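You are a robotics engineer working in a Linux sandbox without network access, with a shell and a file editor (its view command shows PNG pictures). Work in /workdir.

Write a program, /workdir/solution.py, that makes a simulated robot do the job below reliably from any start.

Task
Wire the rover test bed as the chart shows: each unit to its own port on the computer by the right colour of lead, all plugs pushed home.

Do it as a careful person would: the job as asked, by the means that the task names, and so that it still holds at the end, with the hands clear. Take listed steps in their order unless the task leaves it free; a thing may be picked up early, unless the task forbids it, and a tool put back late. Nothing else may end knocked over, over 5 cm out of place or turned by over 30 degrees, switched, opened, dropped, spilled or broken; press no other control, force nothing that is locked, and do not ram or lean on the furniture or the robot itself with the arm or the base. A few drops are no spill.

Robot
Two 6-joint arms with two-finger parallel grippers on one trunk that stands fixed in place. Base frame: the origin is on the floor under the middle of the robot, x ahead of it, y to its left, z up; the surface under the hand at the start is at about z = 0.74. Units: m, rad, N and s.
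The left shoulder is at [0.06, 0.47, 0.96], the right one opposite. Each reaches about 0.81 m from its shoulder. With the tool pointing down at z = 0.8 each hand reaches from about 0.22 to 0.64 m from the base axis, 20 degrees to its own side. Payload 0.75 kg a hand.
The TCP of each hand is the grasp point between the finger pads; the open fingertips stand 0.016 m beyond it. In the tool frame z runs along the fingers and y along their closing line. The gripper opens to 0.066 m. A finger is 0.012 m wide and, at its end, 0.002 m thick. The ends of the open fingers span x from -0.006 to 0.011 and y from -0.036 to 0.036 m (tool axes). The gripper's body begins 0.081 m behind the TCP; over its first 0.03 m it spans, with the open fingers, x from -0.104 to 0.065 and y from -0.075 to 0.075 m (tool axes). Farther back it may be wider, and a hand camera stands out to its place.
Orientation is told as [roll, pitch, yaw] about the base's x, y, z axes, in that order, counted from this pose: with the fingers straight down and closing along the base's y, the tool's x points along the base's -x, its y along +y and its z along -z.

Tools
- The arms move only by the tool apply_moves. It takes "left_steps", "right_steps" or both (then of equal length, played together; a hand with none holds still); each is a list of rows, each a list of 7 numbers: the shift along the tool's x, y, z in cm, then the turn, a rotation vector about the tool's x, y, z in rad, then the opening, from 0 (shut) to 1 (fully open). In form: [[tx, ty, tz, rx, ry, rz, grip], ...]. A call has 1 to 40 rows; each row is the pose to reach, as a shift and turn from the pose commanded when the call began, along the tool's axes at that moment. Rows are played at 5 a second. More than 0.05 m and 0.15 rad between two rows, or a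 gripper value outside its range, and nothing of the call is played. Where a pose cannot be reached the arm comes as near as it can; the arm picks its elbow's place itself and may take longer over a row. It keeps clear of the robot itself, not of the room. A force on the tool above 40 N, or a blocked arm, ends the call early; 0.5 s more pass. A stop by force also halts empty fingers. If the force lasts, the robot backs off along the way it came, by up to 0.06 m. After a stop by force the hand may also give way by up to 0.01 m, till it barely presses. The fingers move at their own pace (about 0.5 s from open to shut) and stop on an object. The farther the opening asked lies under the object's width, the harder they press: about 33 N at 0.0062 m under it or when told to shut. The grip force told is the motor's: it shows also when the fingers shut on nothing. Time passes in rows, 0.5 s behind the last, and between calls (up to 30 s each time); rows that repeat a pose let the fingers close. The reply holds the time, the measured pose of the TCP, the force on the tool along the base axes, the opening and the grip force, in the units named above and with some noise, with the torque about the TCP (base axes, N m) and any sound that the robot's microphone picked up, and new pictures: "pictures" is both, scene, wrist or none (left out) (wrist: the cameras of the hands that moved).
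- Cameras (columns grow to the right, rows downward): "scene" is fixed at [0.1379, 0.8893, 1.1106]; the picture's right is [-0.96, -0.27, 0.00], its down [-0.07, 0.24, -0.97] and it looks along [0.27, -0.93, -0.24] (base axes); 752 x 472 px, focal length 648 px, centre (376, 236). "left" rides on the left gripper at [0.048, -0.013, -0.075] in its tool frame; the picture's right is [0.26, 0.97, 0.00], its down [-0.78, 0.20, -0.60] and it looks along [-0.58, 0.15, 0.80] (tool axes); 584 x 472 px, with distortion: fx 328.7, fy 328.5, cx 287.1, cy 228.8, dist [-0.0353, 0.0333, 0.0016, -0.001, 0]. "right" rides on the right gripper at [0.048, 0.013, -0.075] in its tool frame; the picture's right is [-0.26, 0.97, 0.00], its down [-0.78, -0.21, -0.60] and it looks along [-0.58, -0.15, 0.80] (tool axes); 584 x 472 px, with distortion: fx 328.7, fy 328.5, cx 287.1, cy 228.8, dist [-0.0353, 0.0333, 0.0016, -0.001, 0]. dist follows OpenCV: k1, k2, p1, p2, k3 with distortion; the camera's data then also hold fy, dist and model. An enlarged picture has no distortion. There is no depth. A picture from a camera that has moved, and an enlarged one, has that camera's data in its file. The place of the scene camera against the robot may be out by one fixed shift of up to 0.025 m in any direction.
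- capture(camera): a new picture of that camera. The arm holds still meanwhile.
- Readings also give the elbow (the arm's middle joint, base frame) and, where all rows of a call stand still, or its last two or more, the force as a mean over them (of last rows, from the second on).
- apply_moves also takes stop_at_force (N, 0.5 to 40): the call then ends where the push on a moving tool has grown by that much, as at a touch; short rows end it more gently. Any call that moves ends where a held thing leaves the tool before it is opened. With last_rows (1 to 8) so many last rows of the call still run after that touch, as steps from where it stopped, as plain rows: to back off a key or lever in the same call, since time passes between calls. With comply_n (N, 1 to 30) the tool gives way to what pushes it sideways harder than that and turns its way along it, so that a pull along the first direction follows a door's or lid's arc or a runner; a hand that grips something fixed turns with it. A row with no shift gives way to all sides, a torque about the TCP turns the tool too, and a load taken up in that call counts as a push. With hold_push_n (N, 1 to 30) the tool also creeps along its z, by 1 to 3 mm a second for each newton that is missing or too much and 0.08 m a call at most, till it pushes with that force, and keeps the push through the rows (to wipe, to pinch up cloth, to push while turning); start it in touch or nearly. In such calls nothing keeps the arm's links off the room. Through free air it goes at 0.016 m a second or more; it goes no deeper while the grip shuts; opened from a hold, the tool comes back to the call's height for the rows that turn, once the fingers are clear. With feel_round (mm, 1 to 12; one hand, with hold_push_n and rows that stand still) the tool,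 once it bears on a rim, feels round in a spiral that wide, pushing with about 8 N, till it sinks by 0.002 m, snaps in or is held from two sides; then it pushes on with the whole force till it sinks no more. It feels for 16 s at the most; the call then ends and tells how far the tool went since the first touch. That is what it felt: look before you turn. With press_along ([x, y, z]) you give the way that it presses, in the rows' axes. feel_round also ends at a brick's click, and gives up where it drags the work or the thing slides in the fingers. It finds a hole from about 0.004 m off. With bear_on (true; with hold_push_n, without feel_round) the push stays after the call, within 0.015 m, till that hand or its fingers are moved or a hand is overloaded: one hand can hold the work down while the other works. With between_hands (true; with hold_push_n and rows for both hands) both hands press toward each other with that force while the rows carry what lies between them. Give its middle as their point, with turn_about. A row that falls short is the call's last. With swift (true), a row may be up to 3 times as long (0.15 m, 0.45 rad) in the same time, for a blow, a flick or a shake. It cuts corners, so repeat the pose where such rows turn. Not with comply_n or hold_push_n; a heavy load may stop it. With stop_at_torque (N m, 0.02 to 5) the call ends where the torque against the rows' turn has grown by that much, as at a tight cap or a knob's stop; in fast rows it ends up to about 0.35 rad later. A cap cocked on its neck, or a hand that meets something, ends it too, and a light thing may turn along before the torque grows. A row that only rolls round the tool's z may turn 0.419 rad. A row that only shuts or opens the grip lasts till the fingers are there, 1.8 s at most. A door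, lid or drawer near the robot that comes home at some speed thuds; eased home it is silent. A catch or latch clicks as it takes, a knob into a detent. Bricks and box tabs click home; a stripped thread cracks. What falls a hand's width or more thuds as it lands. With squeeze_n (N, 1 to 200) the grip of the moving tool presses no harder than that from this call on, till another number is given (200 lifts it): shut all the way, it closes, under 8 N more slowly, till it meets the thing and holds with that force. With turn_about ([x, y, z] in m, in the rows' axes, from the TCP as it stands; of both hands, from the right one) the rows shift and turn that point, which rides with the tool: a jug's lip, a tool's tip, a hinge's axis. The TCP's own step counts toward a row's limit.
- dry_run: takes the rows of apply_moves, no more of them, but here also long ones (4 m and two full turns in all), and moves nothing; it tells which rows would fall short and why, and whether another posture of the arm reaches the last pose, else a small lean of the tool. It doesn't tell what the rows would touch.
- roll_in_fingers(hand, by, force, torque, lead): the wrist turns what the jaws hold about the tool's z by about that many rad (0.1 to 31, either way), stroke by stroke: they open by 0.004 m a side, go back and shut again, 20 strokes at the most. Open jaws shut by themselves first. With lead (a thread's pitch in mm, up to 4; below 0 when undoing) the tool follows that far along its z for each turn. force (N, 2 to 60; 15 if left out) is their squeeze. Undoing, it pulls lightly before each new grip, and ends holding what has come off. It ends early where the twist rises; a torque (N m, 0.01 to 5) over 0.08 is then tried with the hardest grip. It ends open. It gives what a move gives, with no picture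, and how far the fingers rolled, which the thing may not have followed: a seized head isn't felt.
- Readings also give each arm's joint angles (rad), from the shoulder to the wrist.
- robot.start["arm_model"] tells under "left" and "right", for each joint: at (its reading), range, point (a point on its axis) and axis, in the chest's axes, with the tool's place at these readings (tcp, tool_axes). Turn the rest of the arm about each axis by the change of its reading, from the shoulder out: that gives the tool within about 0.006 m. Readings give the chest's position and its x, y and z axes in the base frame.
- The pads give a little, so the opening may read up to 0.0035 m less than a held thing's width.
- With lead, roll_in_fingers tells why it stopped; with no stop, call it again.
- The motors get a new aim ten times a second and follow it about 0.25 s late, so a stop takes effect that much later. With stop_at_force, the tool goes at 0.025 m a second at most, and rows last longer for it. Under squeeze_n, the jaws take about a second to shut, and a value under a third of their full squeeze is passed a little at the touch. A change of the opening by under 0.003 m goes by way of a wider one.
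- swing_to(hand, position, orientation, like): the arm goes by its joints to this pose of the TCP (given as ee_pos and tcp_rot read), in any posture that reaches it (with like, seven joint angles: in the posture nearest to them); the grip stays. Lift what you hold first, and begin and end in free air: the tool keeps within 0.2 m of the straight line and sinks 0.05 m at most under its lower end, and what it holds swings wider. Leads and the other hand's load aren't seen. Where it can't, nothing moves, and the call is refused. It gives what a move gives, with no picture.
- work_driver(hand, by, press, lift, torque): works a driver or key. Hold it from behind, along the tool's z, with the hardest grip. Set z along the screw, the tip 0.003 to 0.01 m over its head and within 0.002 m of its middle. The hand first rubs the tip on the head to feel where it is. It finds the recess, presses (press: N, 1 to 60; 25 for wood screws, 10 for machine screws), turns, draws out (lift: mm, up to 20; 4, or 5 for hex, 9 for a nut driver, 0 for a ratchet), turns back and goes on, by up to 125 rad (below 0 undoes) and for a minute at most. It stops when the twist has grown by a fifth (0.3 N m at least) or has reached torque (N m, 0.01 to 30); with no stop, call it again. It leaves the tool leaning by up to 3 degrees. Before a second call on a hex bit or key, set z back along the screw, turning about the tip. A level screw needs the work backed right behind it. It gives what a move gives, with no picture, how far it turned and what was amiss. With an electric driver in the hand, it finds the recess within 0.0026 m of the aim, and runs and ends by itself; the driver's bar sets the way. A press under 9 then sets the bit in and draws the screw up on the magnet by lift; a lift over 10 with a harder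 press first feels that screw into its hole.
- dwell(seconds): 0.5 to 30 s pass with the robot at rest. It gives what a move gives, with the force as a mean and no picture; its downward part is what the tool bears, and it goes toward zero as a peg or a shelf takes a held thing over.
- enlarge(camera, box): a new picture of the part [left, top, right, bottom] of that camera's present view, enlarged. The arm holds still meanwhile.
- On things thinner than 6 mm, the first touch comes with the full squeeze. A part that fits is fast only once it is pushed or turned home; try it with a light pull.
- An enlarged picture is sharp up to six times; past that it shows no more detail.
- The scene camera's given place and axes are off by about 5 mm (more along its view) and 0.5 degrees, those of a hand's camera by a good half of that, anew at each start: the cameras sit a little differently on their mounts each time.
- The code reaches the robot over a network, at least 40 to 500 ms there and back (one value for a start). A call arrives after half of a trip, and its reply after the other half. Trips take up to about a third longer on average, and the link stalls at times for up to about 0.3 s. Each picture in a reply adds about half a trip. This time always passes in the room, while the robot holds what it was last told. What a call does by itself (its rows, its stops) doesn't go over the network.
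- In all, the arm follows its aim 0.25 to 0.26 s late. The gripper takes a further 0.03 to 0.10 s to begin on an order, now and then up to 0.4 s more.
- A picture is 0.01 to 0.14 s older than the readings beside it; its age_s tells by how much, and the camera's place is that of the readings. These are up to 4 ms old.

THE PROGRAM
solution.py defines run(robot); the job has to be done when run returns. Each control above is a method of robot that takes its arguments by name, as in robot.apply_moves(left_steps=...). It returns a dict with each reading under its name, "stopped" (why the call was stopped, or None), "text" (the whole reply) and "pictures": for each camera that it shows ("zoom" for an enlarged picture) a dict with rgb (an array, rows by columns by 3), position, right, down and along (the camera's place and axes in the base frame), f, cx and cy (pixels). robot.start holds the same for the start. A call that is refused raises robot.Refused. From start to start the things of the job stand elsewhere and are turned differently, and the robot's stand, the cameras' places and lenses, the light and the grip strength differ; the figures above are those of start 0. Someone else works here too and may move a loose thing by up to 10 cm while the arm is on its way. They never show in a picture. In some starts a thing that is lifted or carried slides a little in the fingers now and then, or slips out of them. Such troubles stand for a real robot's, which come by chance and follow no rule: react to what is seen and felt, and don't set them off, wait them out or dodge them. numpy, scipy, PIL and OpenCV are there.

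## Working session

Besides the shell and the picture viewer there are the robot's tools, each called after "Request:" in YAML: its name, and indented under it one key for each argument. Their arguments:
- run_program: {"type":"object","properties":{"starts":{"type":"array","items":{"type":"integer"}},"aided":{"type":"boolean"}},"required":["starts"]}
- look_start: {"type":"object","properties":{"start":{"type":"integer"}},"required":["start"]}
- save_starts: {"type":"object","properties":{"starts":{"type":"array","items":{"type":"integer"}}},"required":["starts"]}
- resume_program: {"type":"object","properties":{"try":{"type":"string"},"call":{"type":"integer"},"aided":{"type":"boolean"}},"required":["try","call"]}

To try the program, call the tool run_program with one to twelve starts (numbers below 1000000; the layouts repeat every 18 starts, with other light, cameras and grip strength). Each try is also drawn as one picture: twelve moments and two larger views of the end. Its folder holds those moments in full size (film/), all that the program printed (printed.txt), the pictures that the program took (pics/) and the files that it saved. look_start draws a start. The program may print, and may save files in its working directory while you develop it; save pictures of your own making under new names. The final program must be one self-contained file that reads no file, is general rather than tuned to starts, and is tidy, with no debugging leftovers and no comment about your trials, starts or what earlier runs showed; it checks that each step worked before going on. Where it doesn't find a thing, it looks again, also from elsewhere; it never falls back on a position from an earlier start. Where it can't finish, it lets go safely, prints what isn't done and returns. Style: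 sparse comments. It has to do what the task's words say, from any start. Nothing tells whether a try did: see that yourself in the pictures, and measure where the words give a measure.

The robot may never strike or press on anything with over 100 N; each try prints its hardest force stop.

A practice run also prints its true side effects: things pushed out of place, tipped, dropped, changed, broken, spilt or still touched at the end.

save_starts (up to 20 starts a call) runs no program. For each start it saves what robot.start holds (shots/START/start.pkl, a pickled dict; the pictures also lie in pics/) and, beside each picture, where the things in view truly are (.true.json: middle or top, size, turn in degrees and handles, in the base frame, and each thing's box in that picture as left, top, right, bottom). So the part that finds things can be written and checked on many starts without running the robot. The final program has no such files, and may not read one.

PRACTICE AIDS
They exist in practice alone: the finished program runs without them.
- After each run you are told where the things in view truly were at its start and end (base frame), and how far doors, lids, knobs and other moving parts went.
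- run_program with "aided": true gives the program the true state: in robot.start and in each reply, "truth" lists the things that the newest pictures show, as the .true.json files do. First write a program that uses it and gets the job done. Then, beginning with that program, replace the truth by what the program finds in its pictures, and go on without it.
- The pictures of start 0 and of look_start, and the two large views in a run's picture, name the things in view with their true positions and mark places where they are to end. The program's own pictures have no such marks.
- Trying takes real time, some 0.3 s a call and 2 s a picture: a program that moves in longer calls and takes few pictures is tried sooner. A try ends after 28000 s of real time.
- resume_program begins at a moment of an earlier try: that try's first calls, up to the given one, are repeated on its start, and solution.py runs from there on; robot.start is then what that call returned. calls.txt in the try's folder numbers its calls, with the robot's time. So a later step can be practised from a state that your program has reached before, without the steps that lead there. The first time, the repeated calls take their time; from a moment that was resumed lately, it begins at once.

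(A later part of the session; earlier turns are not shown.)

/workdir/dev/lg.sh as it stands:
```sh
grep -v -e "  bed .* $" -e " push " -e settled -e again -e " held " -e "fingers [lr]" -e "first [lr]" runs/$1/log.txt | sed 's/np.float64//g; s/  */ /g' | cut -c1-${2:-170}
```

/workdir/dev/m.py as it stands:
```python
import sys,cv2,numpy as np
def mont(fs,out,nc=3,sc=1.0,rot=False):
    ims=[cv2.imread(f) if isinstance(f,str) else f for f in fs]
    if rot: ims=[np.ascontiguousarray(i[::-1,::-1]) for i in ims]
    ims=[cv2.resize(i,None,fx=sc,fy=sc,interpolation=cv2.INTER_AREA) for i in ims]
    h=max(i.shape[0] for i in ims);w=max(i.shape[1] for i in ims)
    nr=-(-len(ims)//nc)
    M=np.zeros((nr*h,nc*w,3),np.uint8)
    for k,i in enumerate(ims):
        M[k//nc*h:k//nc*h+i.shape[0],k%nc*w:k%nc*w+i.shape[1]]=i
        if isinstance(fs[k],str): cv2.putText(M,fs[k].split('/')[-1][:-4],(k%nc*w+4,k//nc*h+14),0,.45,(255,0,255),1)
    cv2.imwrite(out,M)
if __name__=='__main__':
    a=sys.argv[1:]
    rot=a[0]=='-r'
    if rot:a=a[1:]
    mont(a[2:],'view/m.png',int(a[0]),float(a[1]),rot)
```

View /workdir/runs/018_start16/film.png

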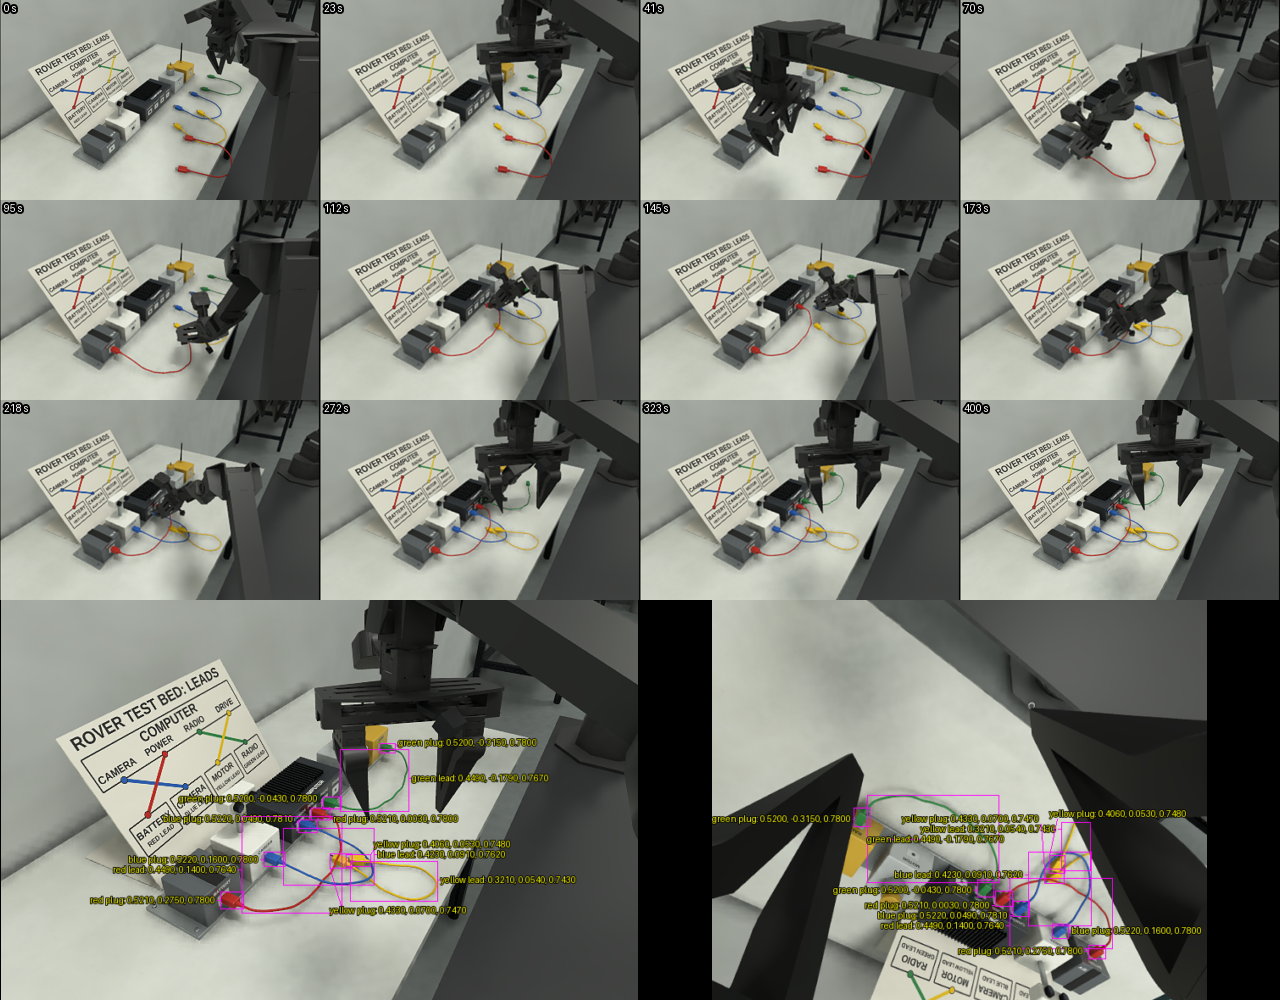

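```bash
cd /workdir; cat > dev/tr.sh <<'EOF'
# troubles of a run with their context
for d in runs/$1*; do if grep -q TROUBLE $d/log.txt; then echo "== $d"; grep -v -e "  bed " -e order -e " push " -e settled -e EXTRA -e NOSNAP -e " search " $d/log.txt | awk '/ survey /{buf=""} {buf=buf $0 "\n"} /TROUBLE/{printf "%s",buf; buf=""}' | sed 's/np.float64//g; s/  */ /g' | cut -c1-${2:-160}; fi; done
EOF
sh dev/tr.sh 018; echo; for d in runs/018*; do awk '/ plan /{p=$0} / grip /{if(p!~/twist 0/ && p!="")print p, $0; p=""}' $d/log.txt | sed 's/  */ /g; s/None//' | cut -c1-120; done
```

```text
== runs/018_start13
 survey 236.30 r(-98,241,-3) r(-94,374,0) y(-86,54,-2) y(-83,184,-1) []
 plan yellow -180 right 5.12 lean 45 twist 40 (-86,54,-2) None 
 hover [-0. 1.1 -1.2 0.2 -1.9 0.5]
 parting -6 [4.0, 4.0, 0.8, 0.0, 0.0]
#49 near [1.0] 115 [ 1.3 0.6 1. 0.8 -0.9 -0.5] [-84.9 55.3 6.7 -0. -1.3 -2. ]
 grip [-0.5 0.8 -0.2] 29.30 [-3.3 -5.6 2.4]
 TROUBLE the fingers did not close on the yellow plug alone
 survey 268.30 r(-97,241,-3) r(-92,373,-0) y(-83,184,-2) y(-114,17,-13) []
 plan yellow -180 right 3.54 lean 33 twist 40 (-114,17,-13) None 
 hover [-1.1 1.5 -1. 1. -1.8 0.7]
#53 near [1.0] 101 [ 1.5 0.7 -0.4 -0.1 -1.1 -0.5] [-112.9 19.1 5.2 0.1 -1. -12.7]
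 grip [-0.5 -0.4 -0.8] 16.00 [-2. -4. 1.7]
 tow -280.00 (-97,23,75) 1.18
#54 held 53 0.56 [-26.3 0.5 1. ] [-0.2 0.4 0.2]
#56 held 63 0.73 [-25. -2. -7.9] [-0.1 22.1 0.1]
#58 held 52 0.60 [-25.9 0.4 0.7] [ -0.1 -24.5 -0.2]
 SOCKET POOR 0.50
#60 held 63 0.73 [-23.7 -2.2 -8.7] [-0.1 23.9 0.1]
#62 held 50 0.57 [-26. 0.4 0.6] [ -0.2 -22.6 0. ]
 SOCKET POOR 0.57
#64 held 63 0.73 [-23.7 -2.2 -8.4] [-0.1 22.8 0.3]
#66 held 51 0.58 [-26.1 0.4 0.7] [ -0.2 -23.1 -0. ]
 SOCKET POOR 0.47
#68 held 61 0.79 [-23.8 -2.1 -8.4] [-0.2 22.9 0.1]
#70 held 51 0.58 [-26.1 0.4 0.7] [ -0.1 -20.4 0.1]
 SOCKET POOR 0.53
#72 held 57 0.66 [-23.8 -1.9 -7.6] [-0.2 20.5 -0.2]
#74 held 51 0.58 [-25.9 0.4 0.5] [ -0.1 -21.6 -0.2]
 SOCKET POOR 0.53
#76 held 62 0.72 [-23.3 -2.1 -8.1] [-0.1 21.6 -0.1]
 TROUBLE the yellow plug did not go into MOTOR
== runs/018_start14
 survey 236.00 r(-168,375,34) r(-96,269,35) g(-112,-202,13) g(-82,-329,12) []
 plan green -295 right 0.88 lean 45 twist 0 (-82,-329,12) None 
 STOP None ["right hand out of reach, approached as far as the arm can: row 16 (row 16: the arm can't take that pose from this posture; short by 0.006 m and 0.0
 TROUBLE the arm was stopped on its way
== runs/018_start15
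 survey 77.10 r(-19,393,3) r(-15,260,-4) b(-114,-49,-16) b(-150,-171,-19) y(-59,-99,-38) y(-52,199,32) g(-170,-106,11) g(-150,-228,15) []
 plan yellow -180 right 3.93 lean 39 twist 40 (-59,-99,-38) None 
 hover [-1.3 0.8 -0.5 1.7 3.8 -3.8]
#16 near [1.0] 99 [-0. 0.3 -0. -1.4 2.3 2.6] [-59.7 -97. 6.4 3. 8.8 -39.3]
 grip [-0.4 -2.1 -2.6] 15.90 [3.8 7. 0. ]
 tow -180.00 (-76,124,76) 0.00
#17 held 50 0.53 [-17.5 -1. -4.8] [-0. 1.6 -0.8]
 TROUBLE the plug does not sit well in the fingers
== runs/018_start21
 survey 195.10 r(-155,243,33) r(-179,346,25) y(-59,173,21) y(-64,-97,-32) g(-133,102,46) g(-189,-222,-56) []
 plan yellow -180 right 3.55 lean 36 twist 40 (-64,-97,-32) None 
 hover [ 0.1 2.4 -0.1 7. -0.1 2.3]
#33 near [1.0] 106 [ 1.3 0.8 -0.6 -0.1 -1. -0.6] [-61.2 -95.1 5.9 -0.5 -1. -30.7]
 grip [ 2.2 -0.7 -0.4] 29.60 [-0.9 -3. 0.7]
 TROUBLE the fingers did not close on the yellow plug alone
== runs/018_start26
 survey 35.00 r(-182,245,13) r(-144,121,16) b(-76,-41,19) b(-33,-163,21) y(-175,-68,-14) y(-142,58,-17) g(-85,-113,-25) g(-137,-229,-21) []
 plan yellow -180 right 0.00 lean 33 twist 0 (-175,-68,-14) None 
 hover [ 1. 0.2 0.1 -0.6 3.1 -0.6]
 parting 6 [4.0, 3.8, 2.7, 2.4, 0.0]
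#13 near [0.96] 81 [-0.2 0.4 -0.6 0.8 0.4 0.1] [-174.1 -67.6 6.4 0.1 1.4 -14.8]
 grip [ 0.8 -0.6 0.4] 16.60 [-0.9 -2.5 1.2]
#14 caught [0 0 0]
 STOP stopped in row 5 (right hand): the held thing left the tool; the commanded pose is now the measured one []
 TROUBLE the arm was stopped on its way
 survey 383.80 g(-104,50,87) []
 plan green -23 right 6.93 lean 11 twist 0 (-99,-115,92) (-127,-155,79) CABLE 
 cable 17 0.14 5.60
 grip [0.3 0. 0.3] 0.00 [-5.3 -3.7 4. ]
 TROUBLE the fingers did not close on the green cable
== runs/018_start27
 survey 131.70 r(-54,13,59) r(-113,140,55) b(-97,-45,10) b(-74,-170,10) g(-50,-297,35) g(19,-401,38) []
 plan red 23 right 1.81 lean 45 twist 0 (-54,13,59) None 
 hover [-3.4 -0.8 1.7 -6.9 1.1 -9.2]
 plan red 23 right 1.81 lean 36 twist -20 (-55,10,50) None 
 hover [ 2.8 0.3 -1.8 3.8 4. 4.9]
 plan red 23 right 2.02 lean 33 twist 20 (-54,12,55) None 
 hover [-0.7 0.7 0.3 -1.4 -1.1 -5.2]
 plan red 23 right 1.82 lean 36 twist -20 (-55,12,50) None 
 TROUBLE the red plug does not lie as it was seen
 survey 160.20 r(-54,13,58) r(-113,140,55) b(-94,-43,10) b(-74,-171,10) g(-50,-298,35) g(21,-403,33) []
 plan red 23 right 1.82 lean 36 twist 20 (-54,13,58) None 
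 hover [-1.1 0. 0.4 -4.3 4.6 -8. ]
 plan red 23 right 1.81 lean 36 twist -20 (-55,12,50) None 
 hover [ 0.2 -0.1 -0.2 0.8 -2.4 4.8]
 plan red 23 right 2.04 lean 33 twist 20 (-54,12,55) None 
 hover [-0.2 0.3 0.1 -0.9 0.8 -4.9]
 plan red 23 right 1.82 lean 36 twist -20 (-55,12,50) None 
 TROUBLE the red plug does not lie as it was seen
 survey 303.10 b(-76,-171,9) b(-89,-43,11) g(-46,-309,34) g(22,-409,36) []
 plan blue 180 left 1.90 lean 36 twist -20 (-89,-43,11) None 
 hover [-3.3 4.3 0.5 -3.5 0.3 -2.4]
 parting 6 [4.0, 4.0, 2.4, 1.8, 0.0]
#59 near [0.98] 99 [ 1.5 0.4 -0.6 1.7 -0.5 1.6] [-91.7 -38.7 6.6 0.2 -0.1 10.5]
 grip [0.3 1.3 0.8] 16.00 [-5.1 9.8 0.9]
#60 caught [0 1 0]
 TROUBLE another lead lies between the fingers

 plan blue 180 left 1.75 lean 33 twist -20 (-100,-18,40)  grip [ 0.5 -1. 1.6] 15.80 [-1.8 2.9 1.8]
 plan yellow -180 right 4.05 lean 42 twist 40 (-56,-61,-16)  grip [-0.7 -0.1 -0.5] 15.80 [ 3.3 8.5 -0.3]
 plan green -23 left 1.94 lean 39 twist -20 (-14,-172,-15)  grip [-0.3 0.5 -2.2] 16.00 [ 0.8 -2. 0.2]
 plan yellow -180 right 2.01 lean 39 twist 20 (-109,38,2)  grip [ 1.3 -0.3 -0. ] 15.80 [ -3.7 -11.3 2.1]
 plan yellow -69 left 0.70 lean 11 twist 180 (-143,41,62) (-186,20,49) CABLE grip [ 0.2 -0.4 -0.5] 2.00 [ 3.3 -5.6 0.2]
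 plan green -23 left 1.88 lean 27 twist -20 (-69,-17,56)  grip [-0.3 0.8 -0.2] 16.00 [-1.8 1.6 2.1]
 plan yellow -180 right 5.12 lean 45 twist 40 (-86,54,-2)  grip [-0.5 0.8 -0.2] 29.30 [-3.3 -5.6 2.4]
 plan yellow -180 right 3.54 lean 33 twist 40 (-114,17,-13)  grip [-0.5 -0.4 -0.8] 16.00 [-2. -4. 1.7]
 plan yellow -180 right 3.93 lean 39 twist 40 (-59,-99,-38)  grip [-0.4 -2.1 -2.6] 15.90 [3.8 7. 0. ]
 plan blue 180 left 2.35 lean 42 twist -20 (-51,-47,1)  grip [-0.6 -0.6 -1.8] 15.80 [ 1.9 -5.1 0.3]
 plan blue 180 left 1.75 lean 33 twist -20 (-110,-31,8)  grip [0.2 1.4 0.1] 16.20 [-3. 4. 1.4]
 plan yellow -180 right 3.55 lean 36 twist 40 (-64,-97,-32)  grip [ 2.2 -0.7 -0.4] 29.60 [-0.9 -3. 0.7]
 plan yellow -180 right 3.49 lean 33 twist 40 (-85,-111,-42)  grip [-0.2 -0.6 -0.7] 15.90 [-2.4 -3.3 2.3]
 plan green -23 left 1.75 lean 33 twist -20 (-202,-112,41)  grip [-0.7 -1.1 0.5] 15.80 [ 0.6 -3.4 1.5]
 plan yellow -180 right 2.02 lean 39 twist 20 (-132,29,5)  grip [ 0.8 -0.8 -0.3] 16.00 [-5. -8.9 2.7]
 plan blue 180 left 3.49 lean 33 twist -40 (-75,-39,19)  grip [ 0.3 -0.5 0.4] 16.10 [ 2.5 -4.9 -0.3]
 plan yellow -180 right 2.12 lean 39 twist 20 (-78,80,-11)  grip [ 0.2 -0.1 -1.7] 16.00 [ 3.9 8.2 -1.4]
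 plan blue 180 left 1.90 lean 36 twist -20 (-89,-43,11)  grip [0.3 1.3 0.8] 16.00 [-5.1 9.8 0.9]
```

```bash
cd /workdir; grep -B3 "cable 17" runs/018_start26/log.txt | cut -c1-100; n=$(grep -B1 "cable 17" runs/018_start26/log.txt | head -1 | sed 's/#\([0-9]*\).*/\1/'); python3 dev/m.py 3 0.8 runs/018_start13/dbg/054.jpg runs/018_start13/dbg/056.jpg runs/018_start15/dbg/017.jpg runs/018_start26/dbg/$(printf %03d $n).jpg runs/018_start26/dbg/$(printf %03d $((n-1))).jpg runs/018_start27/dbg/060.jpg; sh dev/lg.sh 018_start26 150 | grep -e survey -e plan; grep -h " held " runs/018*/log.txt | awk '{print int($4*20)/20}' | sort -n | uniq -c | tr '\n' ';'
```

```text
 order {'green': 12.0} g50>-23:8.0
 plan green -23 right 6.93 lean 11 twist 0 (-99,-115,92) (-127,-155,79) CABLE 
#77   bed right 1 124 0.86 [ 0.2 -0.6  0.2] [-0.1 -0.  -0. ] 
   cable 17 0.14 5.60
 survey 35.00 r(-182,245,13) r(-144,121,16) b(-76,-41,19) b(-33,-163,21) y(-175,-68,-14) y(-142,58,-17) g(-85,-113,-25) g(-137,-229,-21) []
 plan yellow -180 right 0.00 lean 33 twist 0 (-175,-68,-14) None 
 survey 70.60 r(-182,246,15) r(-144,121,12) b(-76,-41,19) b(-33,-162,21) y(-160,-48,-7) y(-142,58,-17) g(-97,-113,-47) g(-137,-229,-27) []
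 plan yellow -180 right 0.00 lean 33 twist 0 (-160,-48,-7) None 
 survey 115.10 r(-182,245,13) r(-144,121,15) b(-72,-41,26) b(-33,-163,19) y(-142,62,63) g(-97,-112,-37) g(-137,-229,-26) []
 plan yellow -69 right 0.01 lean 30 twist 0 (-142,62,63) None 
 survey 160.80 r(-182,245,13) r(-144,119,11) b(-74,-38,19) b(-29,-165,25) g(-96,-110,-37) g(-137,-229,-28) []
 plan red 295 left 0.10 lean 27 twist 0 (-182,245,13) None 
 survey 206.80 r(-142,112,-42) b(-74,-38,19) b(-32,-160,26) g(-96,-109,-37) g(-136,-227,-26) []
 plan red 23 left 0.62 lean 45 twist 0 (-142,112,-42) None 
 survey 254.40 b(-75,-39,19) b(-30,-164,25) g(-96,-110,-37) g(-136,-228,-27) []
 plan blue 180 left 3.49 lean 33 twist -40 (-75,-39,19) None 
 survey 302.90 b(-100,-53,-55) g(-99,12,13) g(-137,-228,-27) []
 plan blue 69 left 0.00 lean 33 twist 0 (-100,-53,-55) None 
 survey 346.20 g(-98,116,63) g(-137,-232,-60) []
 plan green -295 right 0.20 lean 27 twist 0 (-137,-232,-60) None 
 survey 383.80 g(-104,50,87) []
 plan green -23 right 6.93 lean 11 twist 0 (-99,-115,92) (-127,-155,79) CABLE 
 survey 403.30 g(-107,58,88) []
 plan green -23 right 7.23 lean 11 twist 0 (-108,-7,98) (-132,-50,84) CABLE 
 survey 427.30 g(-117,4,69) []
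 plan green -23 right 0.00 lean 33 twist 0 (-117,4,69) None 
 survey 497.10 []
 survey 522.10 []
 survey 546.50 []
 survey 574.50 []
      1 0;      1 0.5;      7 0.55;      2 0.6;      4 0.65;     24 0.7;    106 0.75;     71 0.8;     12 0.85;
```

View /workdir/view/m.png

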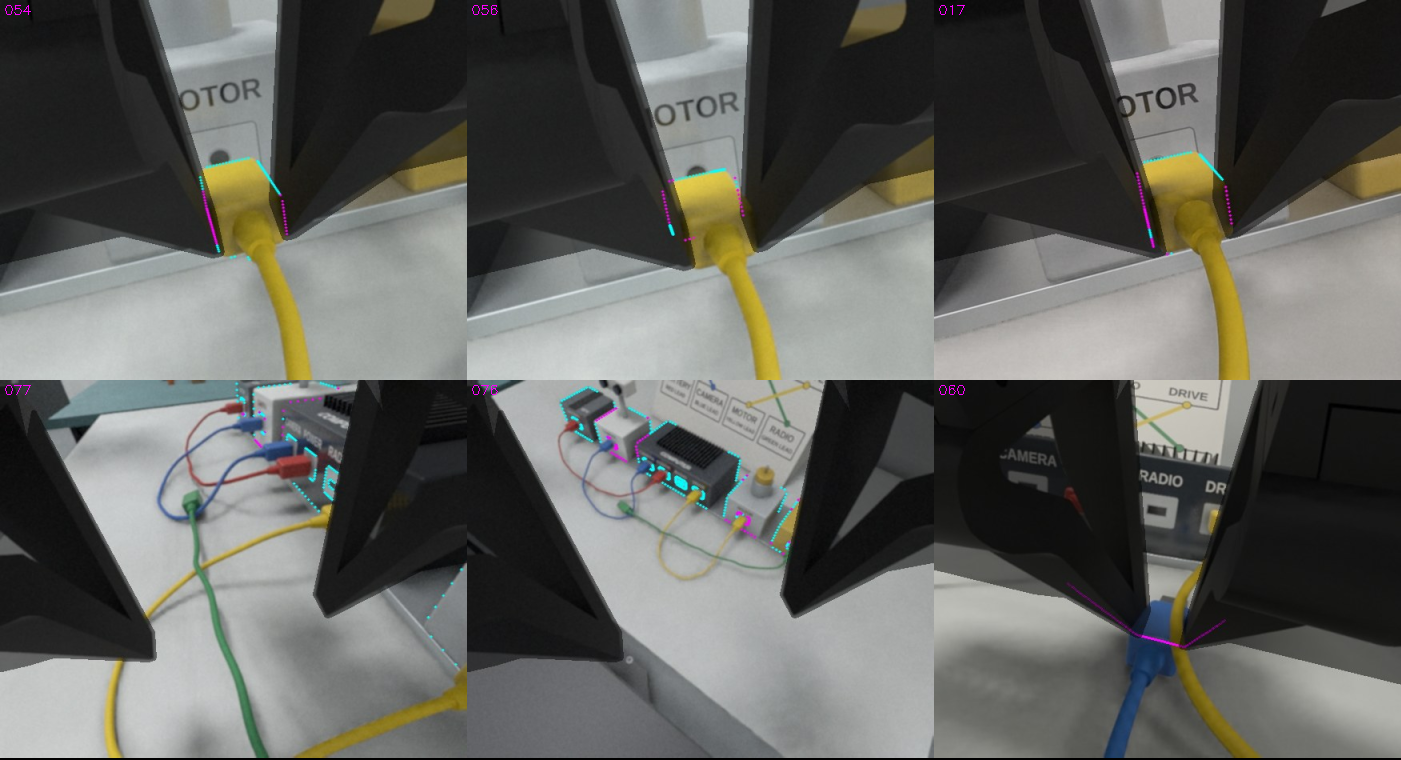

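```bash
cd /workdir; for d in runs/018*; do echo -n "$d "; grep -h -e inspect -e "survey .* \[\]$" $d/log.txt | grep -v "(" | sed 's/.*survey.*/|/; s/.*inspect \(...\)[A-Z]* \(.\)[a-z]* [0-9]* [0-9.]* \[ *\([-0-9.]*\).*/\1\2\3/' | tr '\n' ' '; echo; done; for d in runs/018*; do awk '/ plan /{p=$0} / held /{if(p!~/twist 0/ && p!="")print p, $0; p=""}' $d/log.txt | sed 's/  */ /g; s/None//' | cut -c1-140; done;  grep -h STOP runs/018_start14/log.txt; grep -h "SOCKET POOR" runs/018*/log.txt | sort | uniq -c; grep -c NOSNAP runs/018*/log.txt
```

```text
runs/018_start10 | POWl-0.3 RADl-0.4 CAMl-1.1 DRIr-0.5 CAMl-1.2 MOTr-0.4 BATl-1.4 RADr-0.9 
runs/018_start11 | POWl-1.8 | POWl-0.3 RADl-1.1 CAMl-0.5 DRIl-1. CAMl-1.2 MOTr-1.3 BATl-0.4 RADr-1. 
runs/018_start12 | POWl-1.8 | POWl-0.5 RADl-0.4 CAMl-0.6 DRIr-0.7 CAMl-1.2 MOTr-0.4 BATl-1.3 RADr-0.7 
runs/018_start13 | POWl-1.5 RADl-0.7 CAMl-0.7 DRIl-0.4 CAMl-1.3 MOTr-1.2 BATl-1.2 RADr-1.1 
runs/018_start14 | POWr-1.3 RADr-1. CAMr-0.5 DRIr-0.7 CAMl-1.5 MOTr-0.5 BATl-0.3 RADr-1. 
runs/018_start15 | POWl-0.6 RADl-1. CAMl-1.1 DRIl-0.5 CAMl-0.5 MOTr-0.7 BATl-0.6 RADr-0.7 
runs/018_start16 
runs/018_start17 | POWl-0.5 RADr-0.8 CAMl-0.5 DRIr-0.5 CAMl-0.5 MOTr-1.4 BATl-1.5 RADr-0.5 
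runs/018_start21 | POWl-0.6 RADl-2.1 | POWl-0.4 RADl-1.2 CAMl-0.7 DRIl-0.4 CAMl-1. MOTr-1. BATl-0.6 RADr-1.1 
runs/018_start22 | POWl-0.2 RADl-1.9 | POWl-0.4 RADl-0.8 CAMl-0.4 DRIl-0.5 CAMl-1.6 MOTr-0.7 BATl-0.5 RADr-0.8 
runs/018_start26 | POWr-1.5 RADr-1.5 CAMl-2. | POWr-1.6 | POWr-0.6 RADr-1.5 CAMl-1.1 DRIr-1.4 CAMl-2. | POWr-0.6 RADr-1.3 CAMl-1.1 DRIr-1.4 CAMl-0.7 MOTr-0.8 BATl-1.4 RADr-1.3 
runs/018_start27 | POWl-0.5 RADr-0.6 CAMl-0.5 DRIr-3.4 | POWl-0.5 RADr-0.4 CAMl-0.6 DRIr-0.8 CAMl-0.7 MOTr-2.3 | POWl-0.5 RADr-0.6 CAMl-0.7 DRIr-0.8 CAMl-0.6 MOTr-1. BATl-0.8 RADr-0.8 
 plan blue 180 left 1.75 lean 33 twist -20 (-100,-18,40)  #30 held 85 0.77 [-14.7 -0.2 2.3] [-0.1 -0.2 0.4]
 plan yellow -180 right 4.05 lean 42 twist 40 (-56,-61,-16)  #29 held 61 0.55 [-25.2 0.2 -1.2] [-0.2 -7.2 -0. ]
 plan green -23 left 1.94 lean 39 twist -20 (-14,-172,-15)  #43 held 69 0.71 [-17.9 -0.4 -1.3] [ 0.4 1.8 -0.9]
 plan yellow -180 right 2.01 lean 39 twist 20 (-109,38,2)  #52 held 79 0.79 [-14.9 0.3 2.3] [-0.1 -0. -0.1]
 plan green -23 left 1.88 lean 27 twist -20 (-69,-17,56)  #42 held 85 0.78 [-13.3 -0.1 0.7] [-0.1 -2.4 -0.4]
 plan yellow -180 right 3.54 lean 33 twist 40 (-114,17,-13)  #54 held 53 0.56 [-26.3 0.5 1. ] [-0.2 0.4 0.2]
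 plan yellow -180 right 3.93 lean 39 twist 40 (-59,-99,-38)  #17 held 50 0.53 [-17.5 -1. -4.8] [-0. 1.6 -0.8]
 plan blue 180 left 2.35 lean 42 twist -20 (-51,-47,1)  #33 held 77 0.81 [-14.3 -0.5 -1.2] [ 0.3 0. -0.2]
 plan blue 180 left 1.75 lean 33 twist -20 (-110,-31,8)  #47 held 87 0.81 [-16. -0.2 5.5] [ -0.1 -16.3 0.4]
 plan yellow -180 right 3.49 lean 33 twist 40 (-85,-111,-42)  #38 held 73 0.76 [-18.7 -2. -10. ] [ 0.3 19.9 -0.4]
 plan green -23 left 1.75 lean 33 twist -20 (-202,-112,41)  #33 held 77 0.79 [-18.3 -0.3 0.6] [ 0.2 -0.3 0.6]
 plan yellow -180 right 2.02 lean 39 twist 20 (-132,29,5)  #50 held 82 0.84 [-15.1 0.2 -0.2] [ 0.1 -0.8 0.6]
 plan blue 180 left 3.49 lean 33 twist -40 (-75,-39,19)  #54 held 86 0.80 [-18.3 -0.1 1.4] [-0.2 -1.5 0.2]
 plan yellow -180 right 2.12 lean 39 twist 20 (-78,80,-11)  #14 held 73 0.72 [-15.2 0.3 -1.2] [ 0.2 -1. 1.1]
 STOP None ["right hand out of reach, approached as far as the arm can: row 16 (row 16: the arm can't take that pose from this posture; short by 0.006 m and 0.017 rad)"]
      1    SOCKET POOR 0.40
      2    SOCKET POOR 0.47
      2    SOCKET POOR 0.50
      2    SOCKET POOR 0.53
      1    SOCKET POOR 0.57
runs/018_start10/log.txt:1
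runs/018_start11/log.txt:0
runs/018_start12/log.txt:0
runs/018_start13/log.txt:6
runs/018_start14/log.txt:0
runs/018_start15/log.txt:0
runs/018_start16/log.txt:1
runs/018_start17/log.txt:2
runs/018_start21/log.txt:6
runs/018_start22/log.txt:1
runs/018_start26/log.txt:2
runs/018_start27/log.txt:0
```

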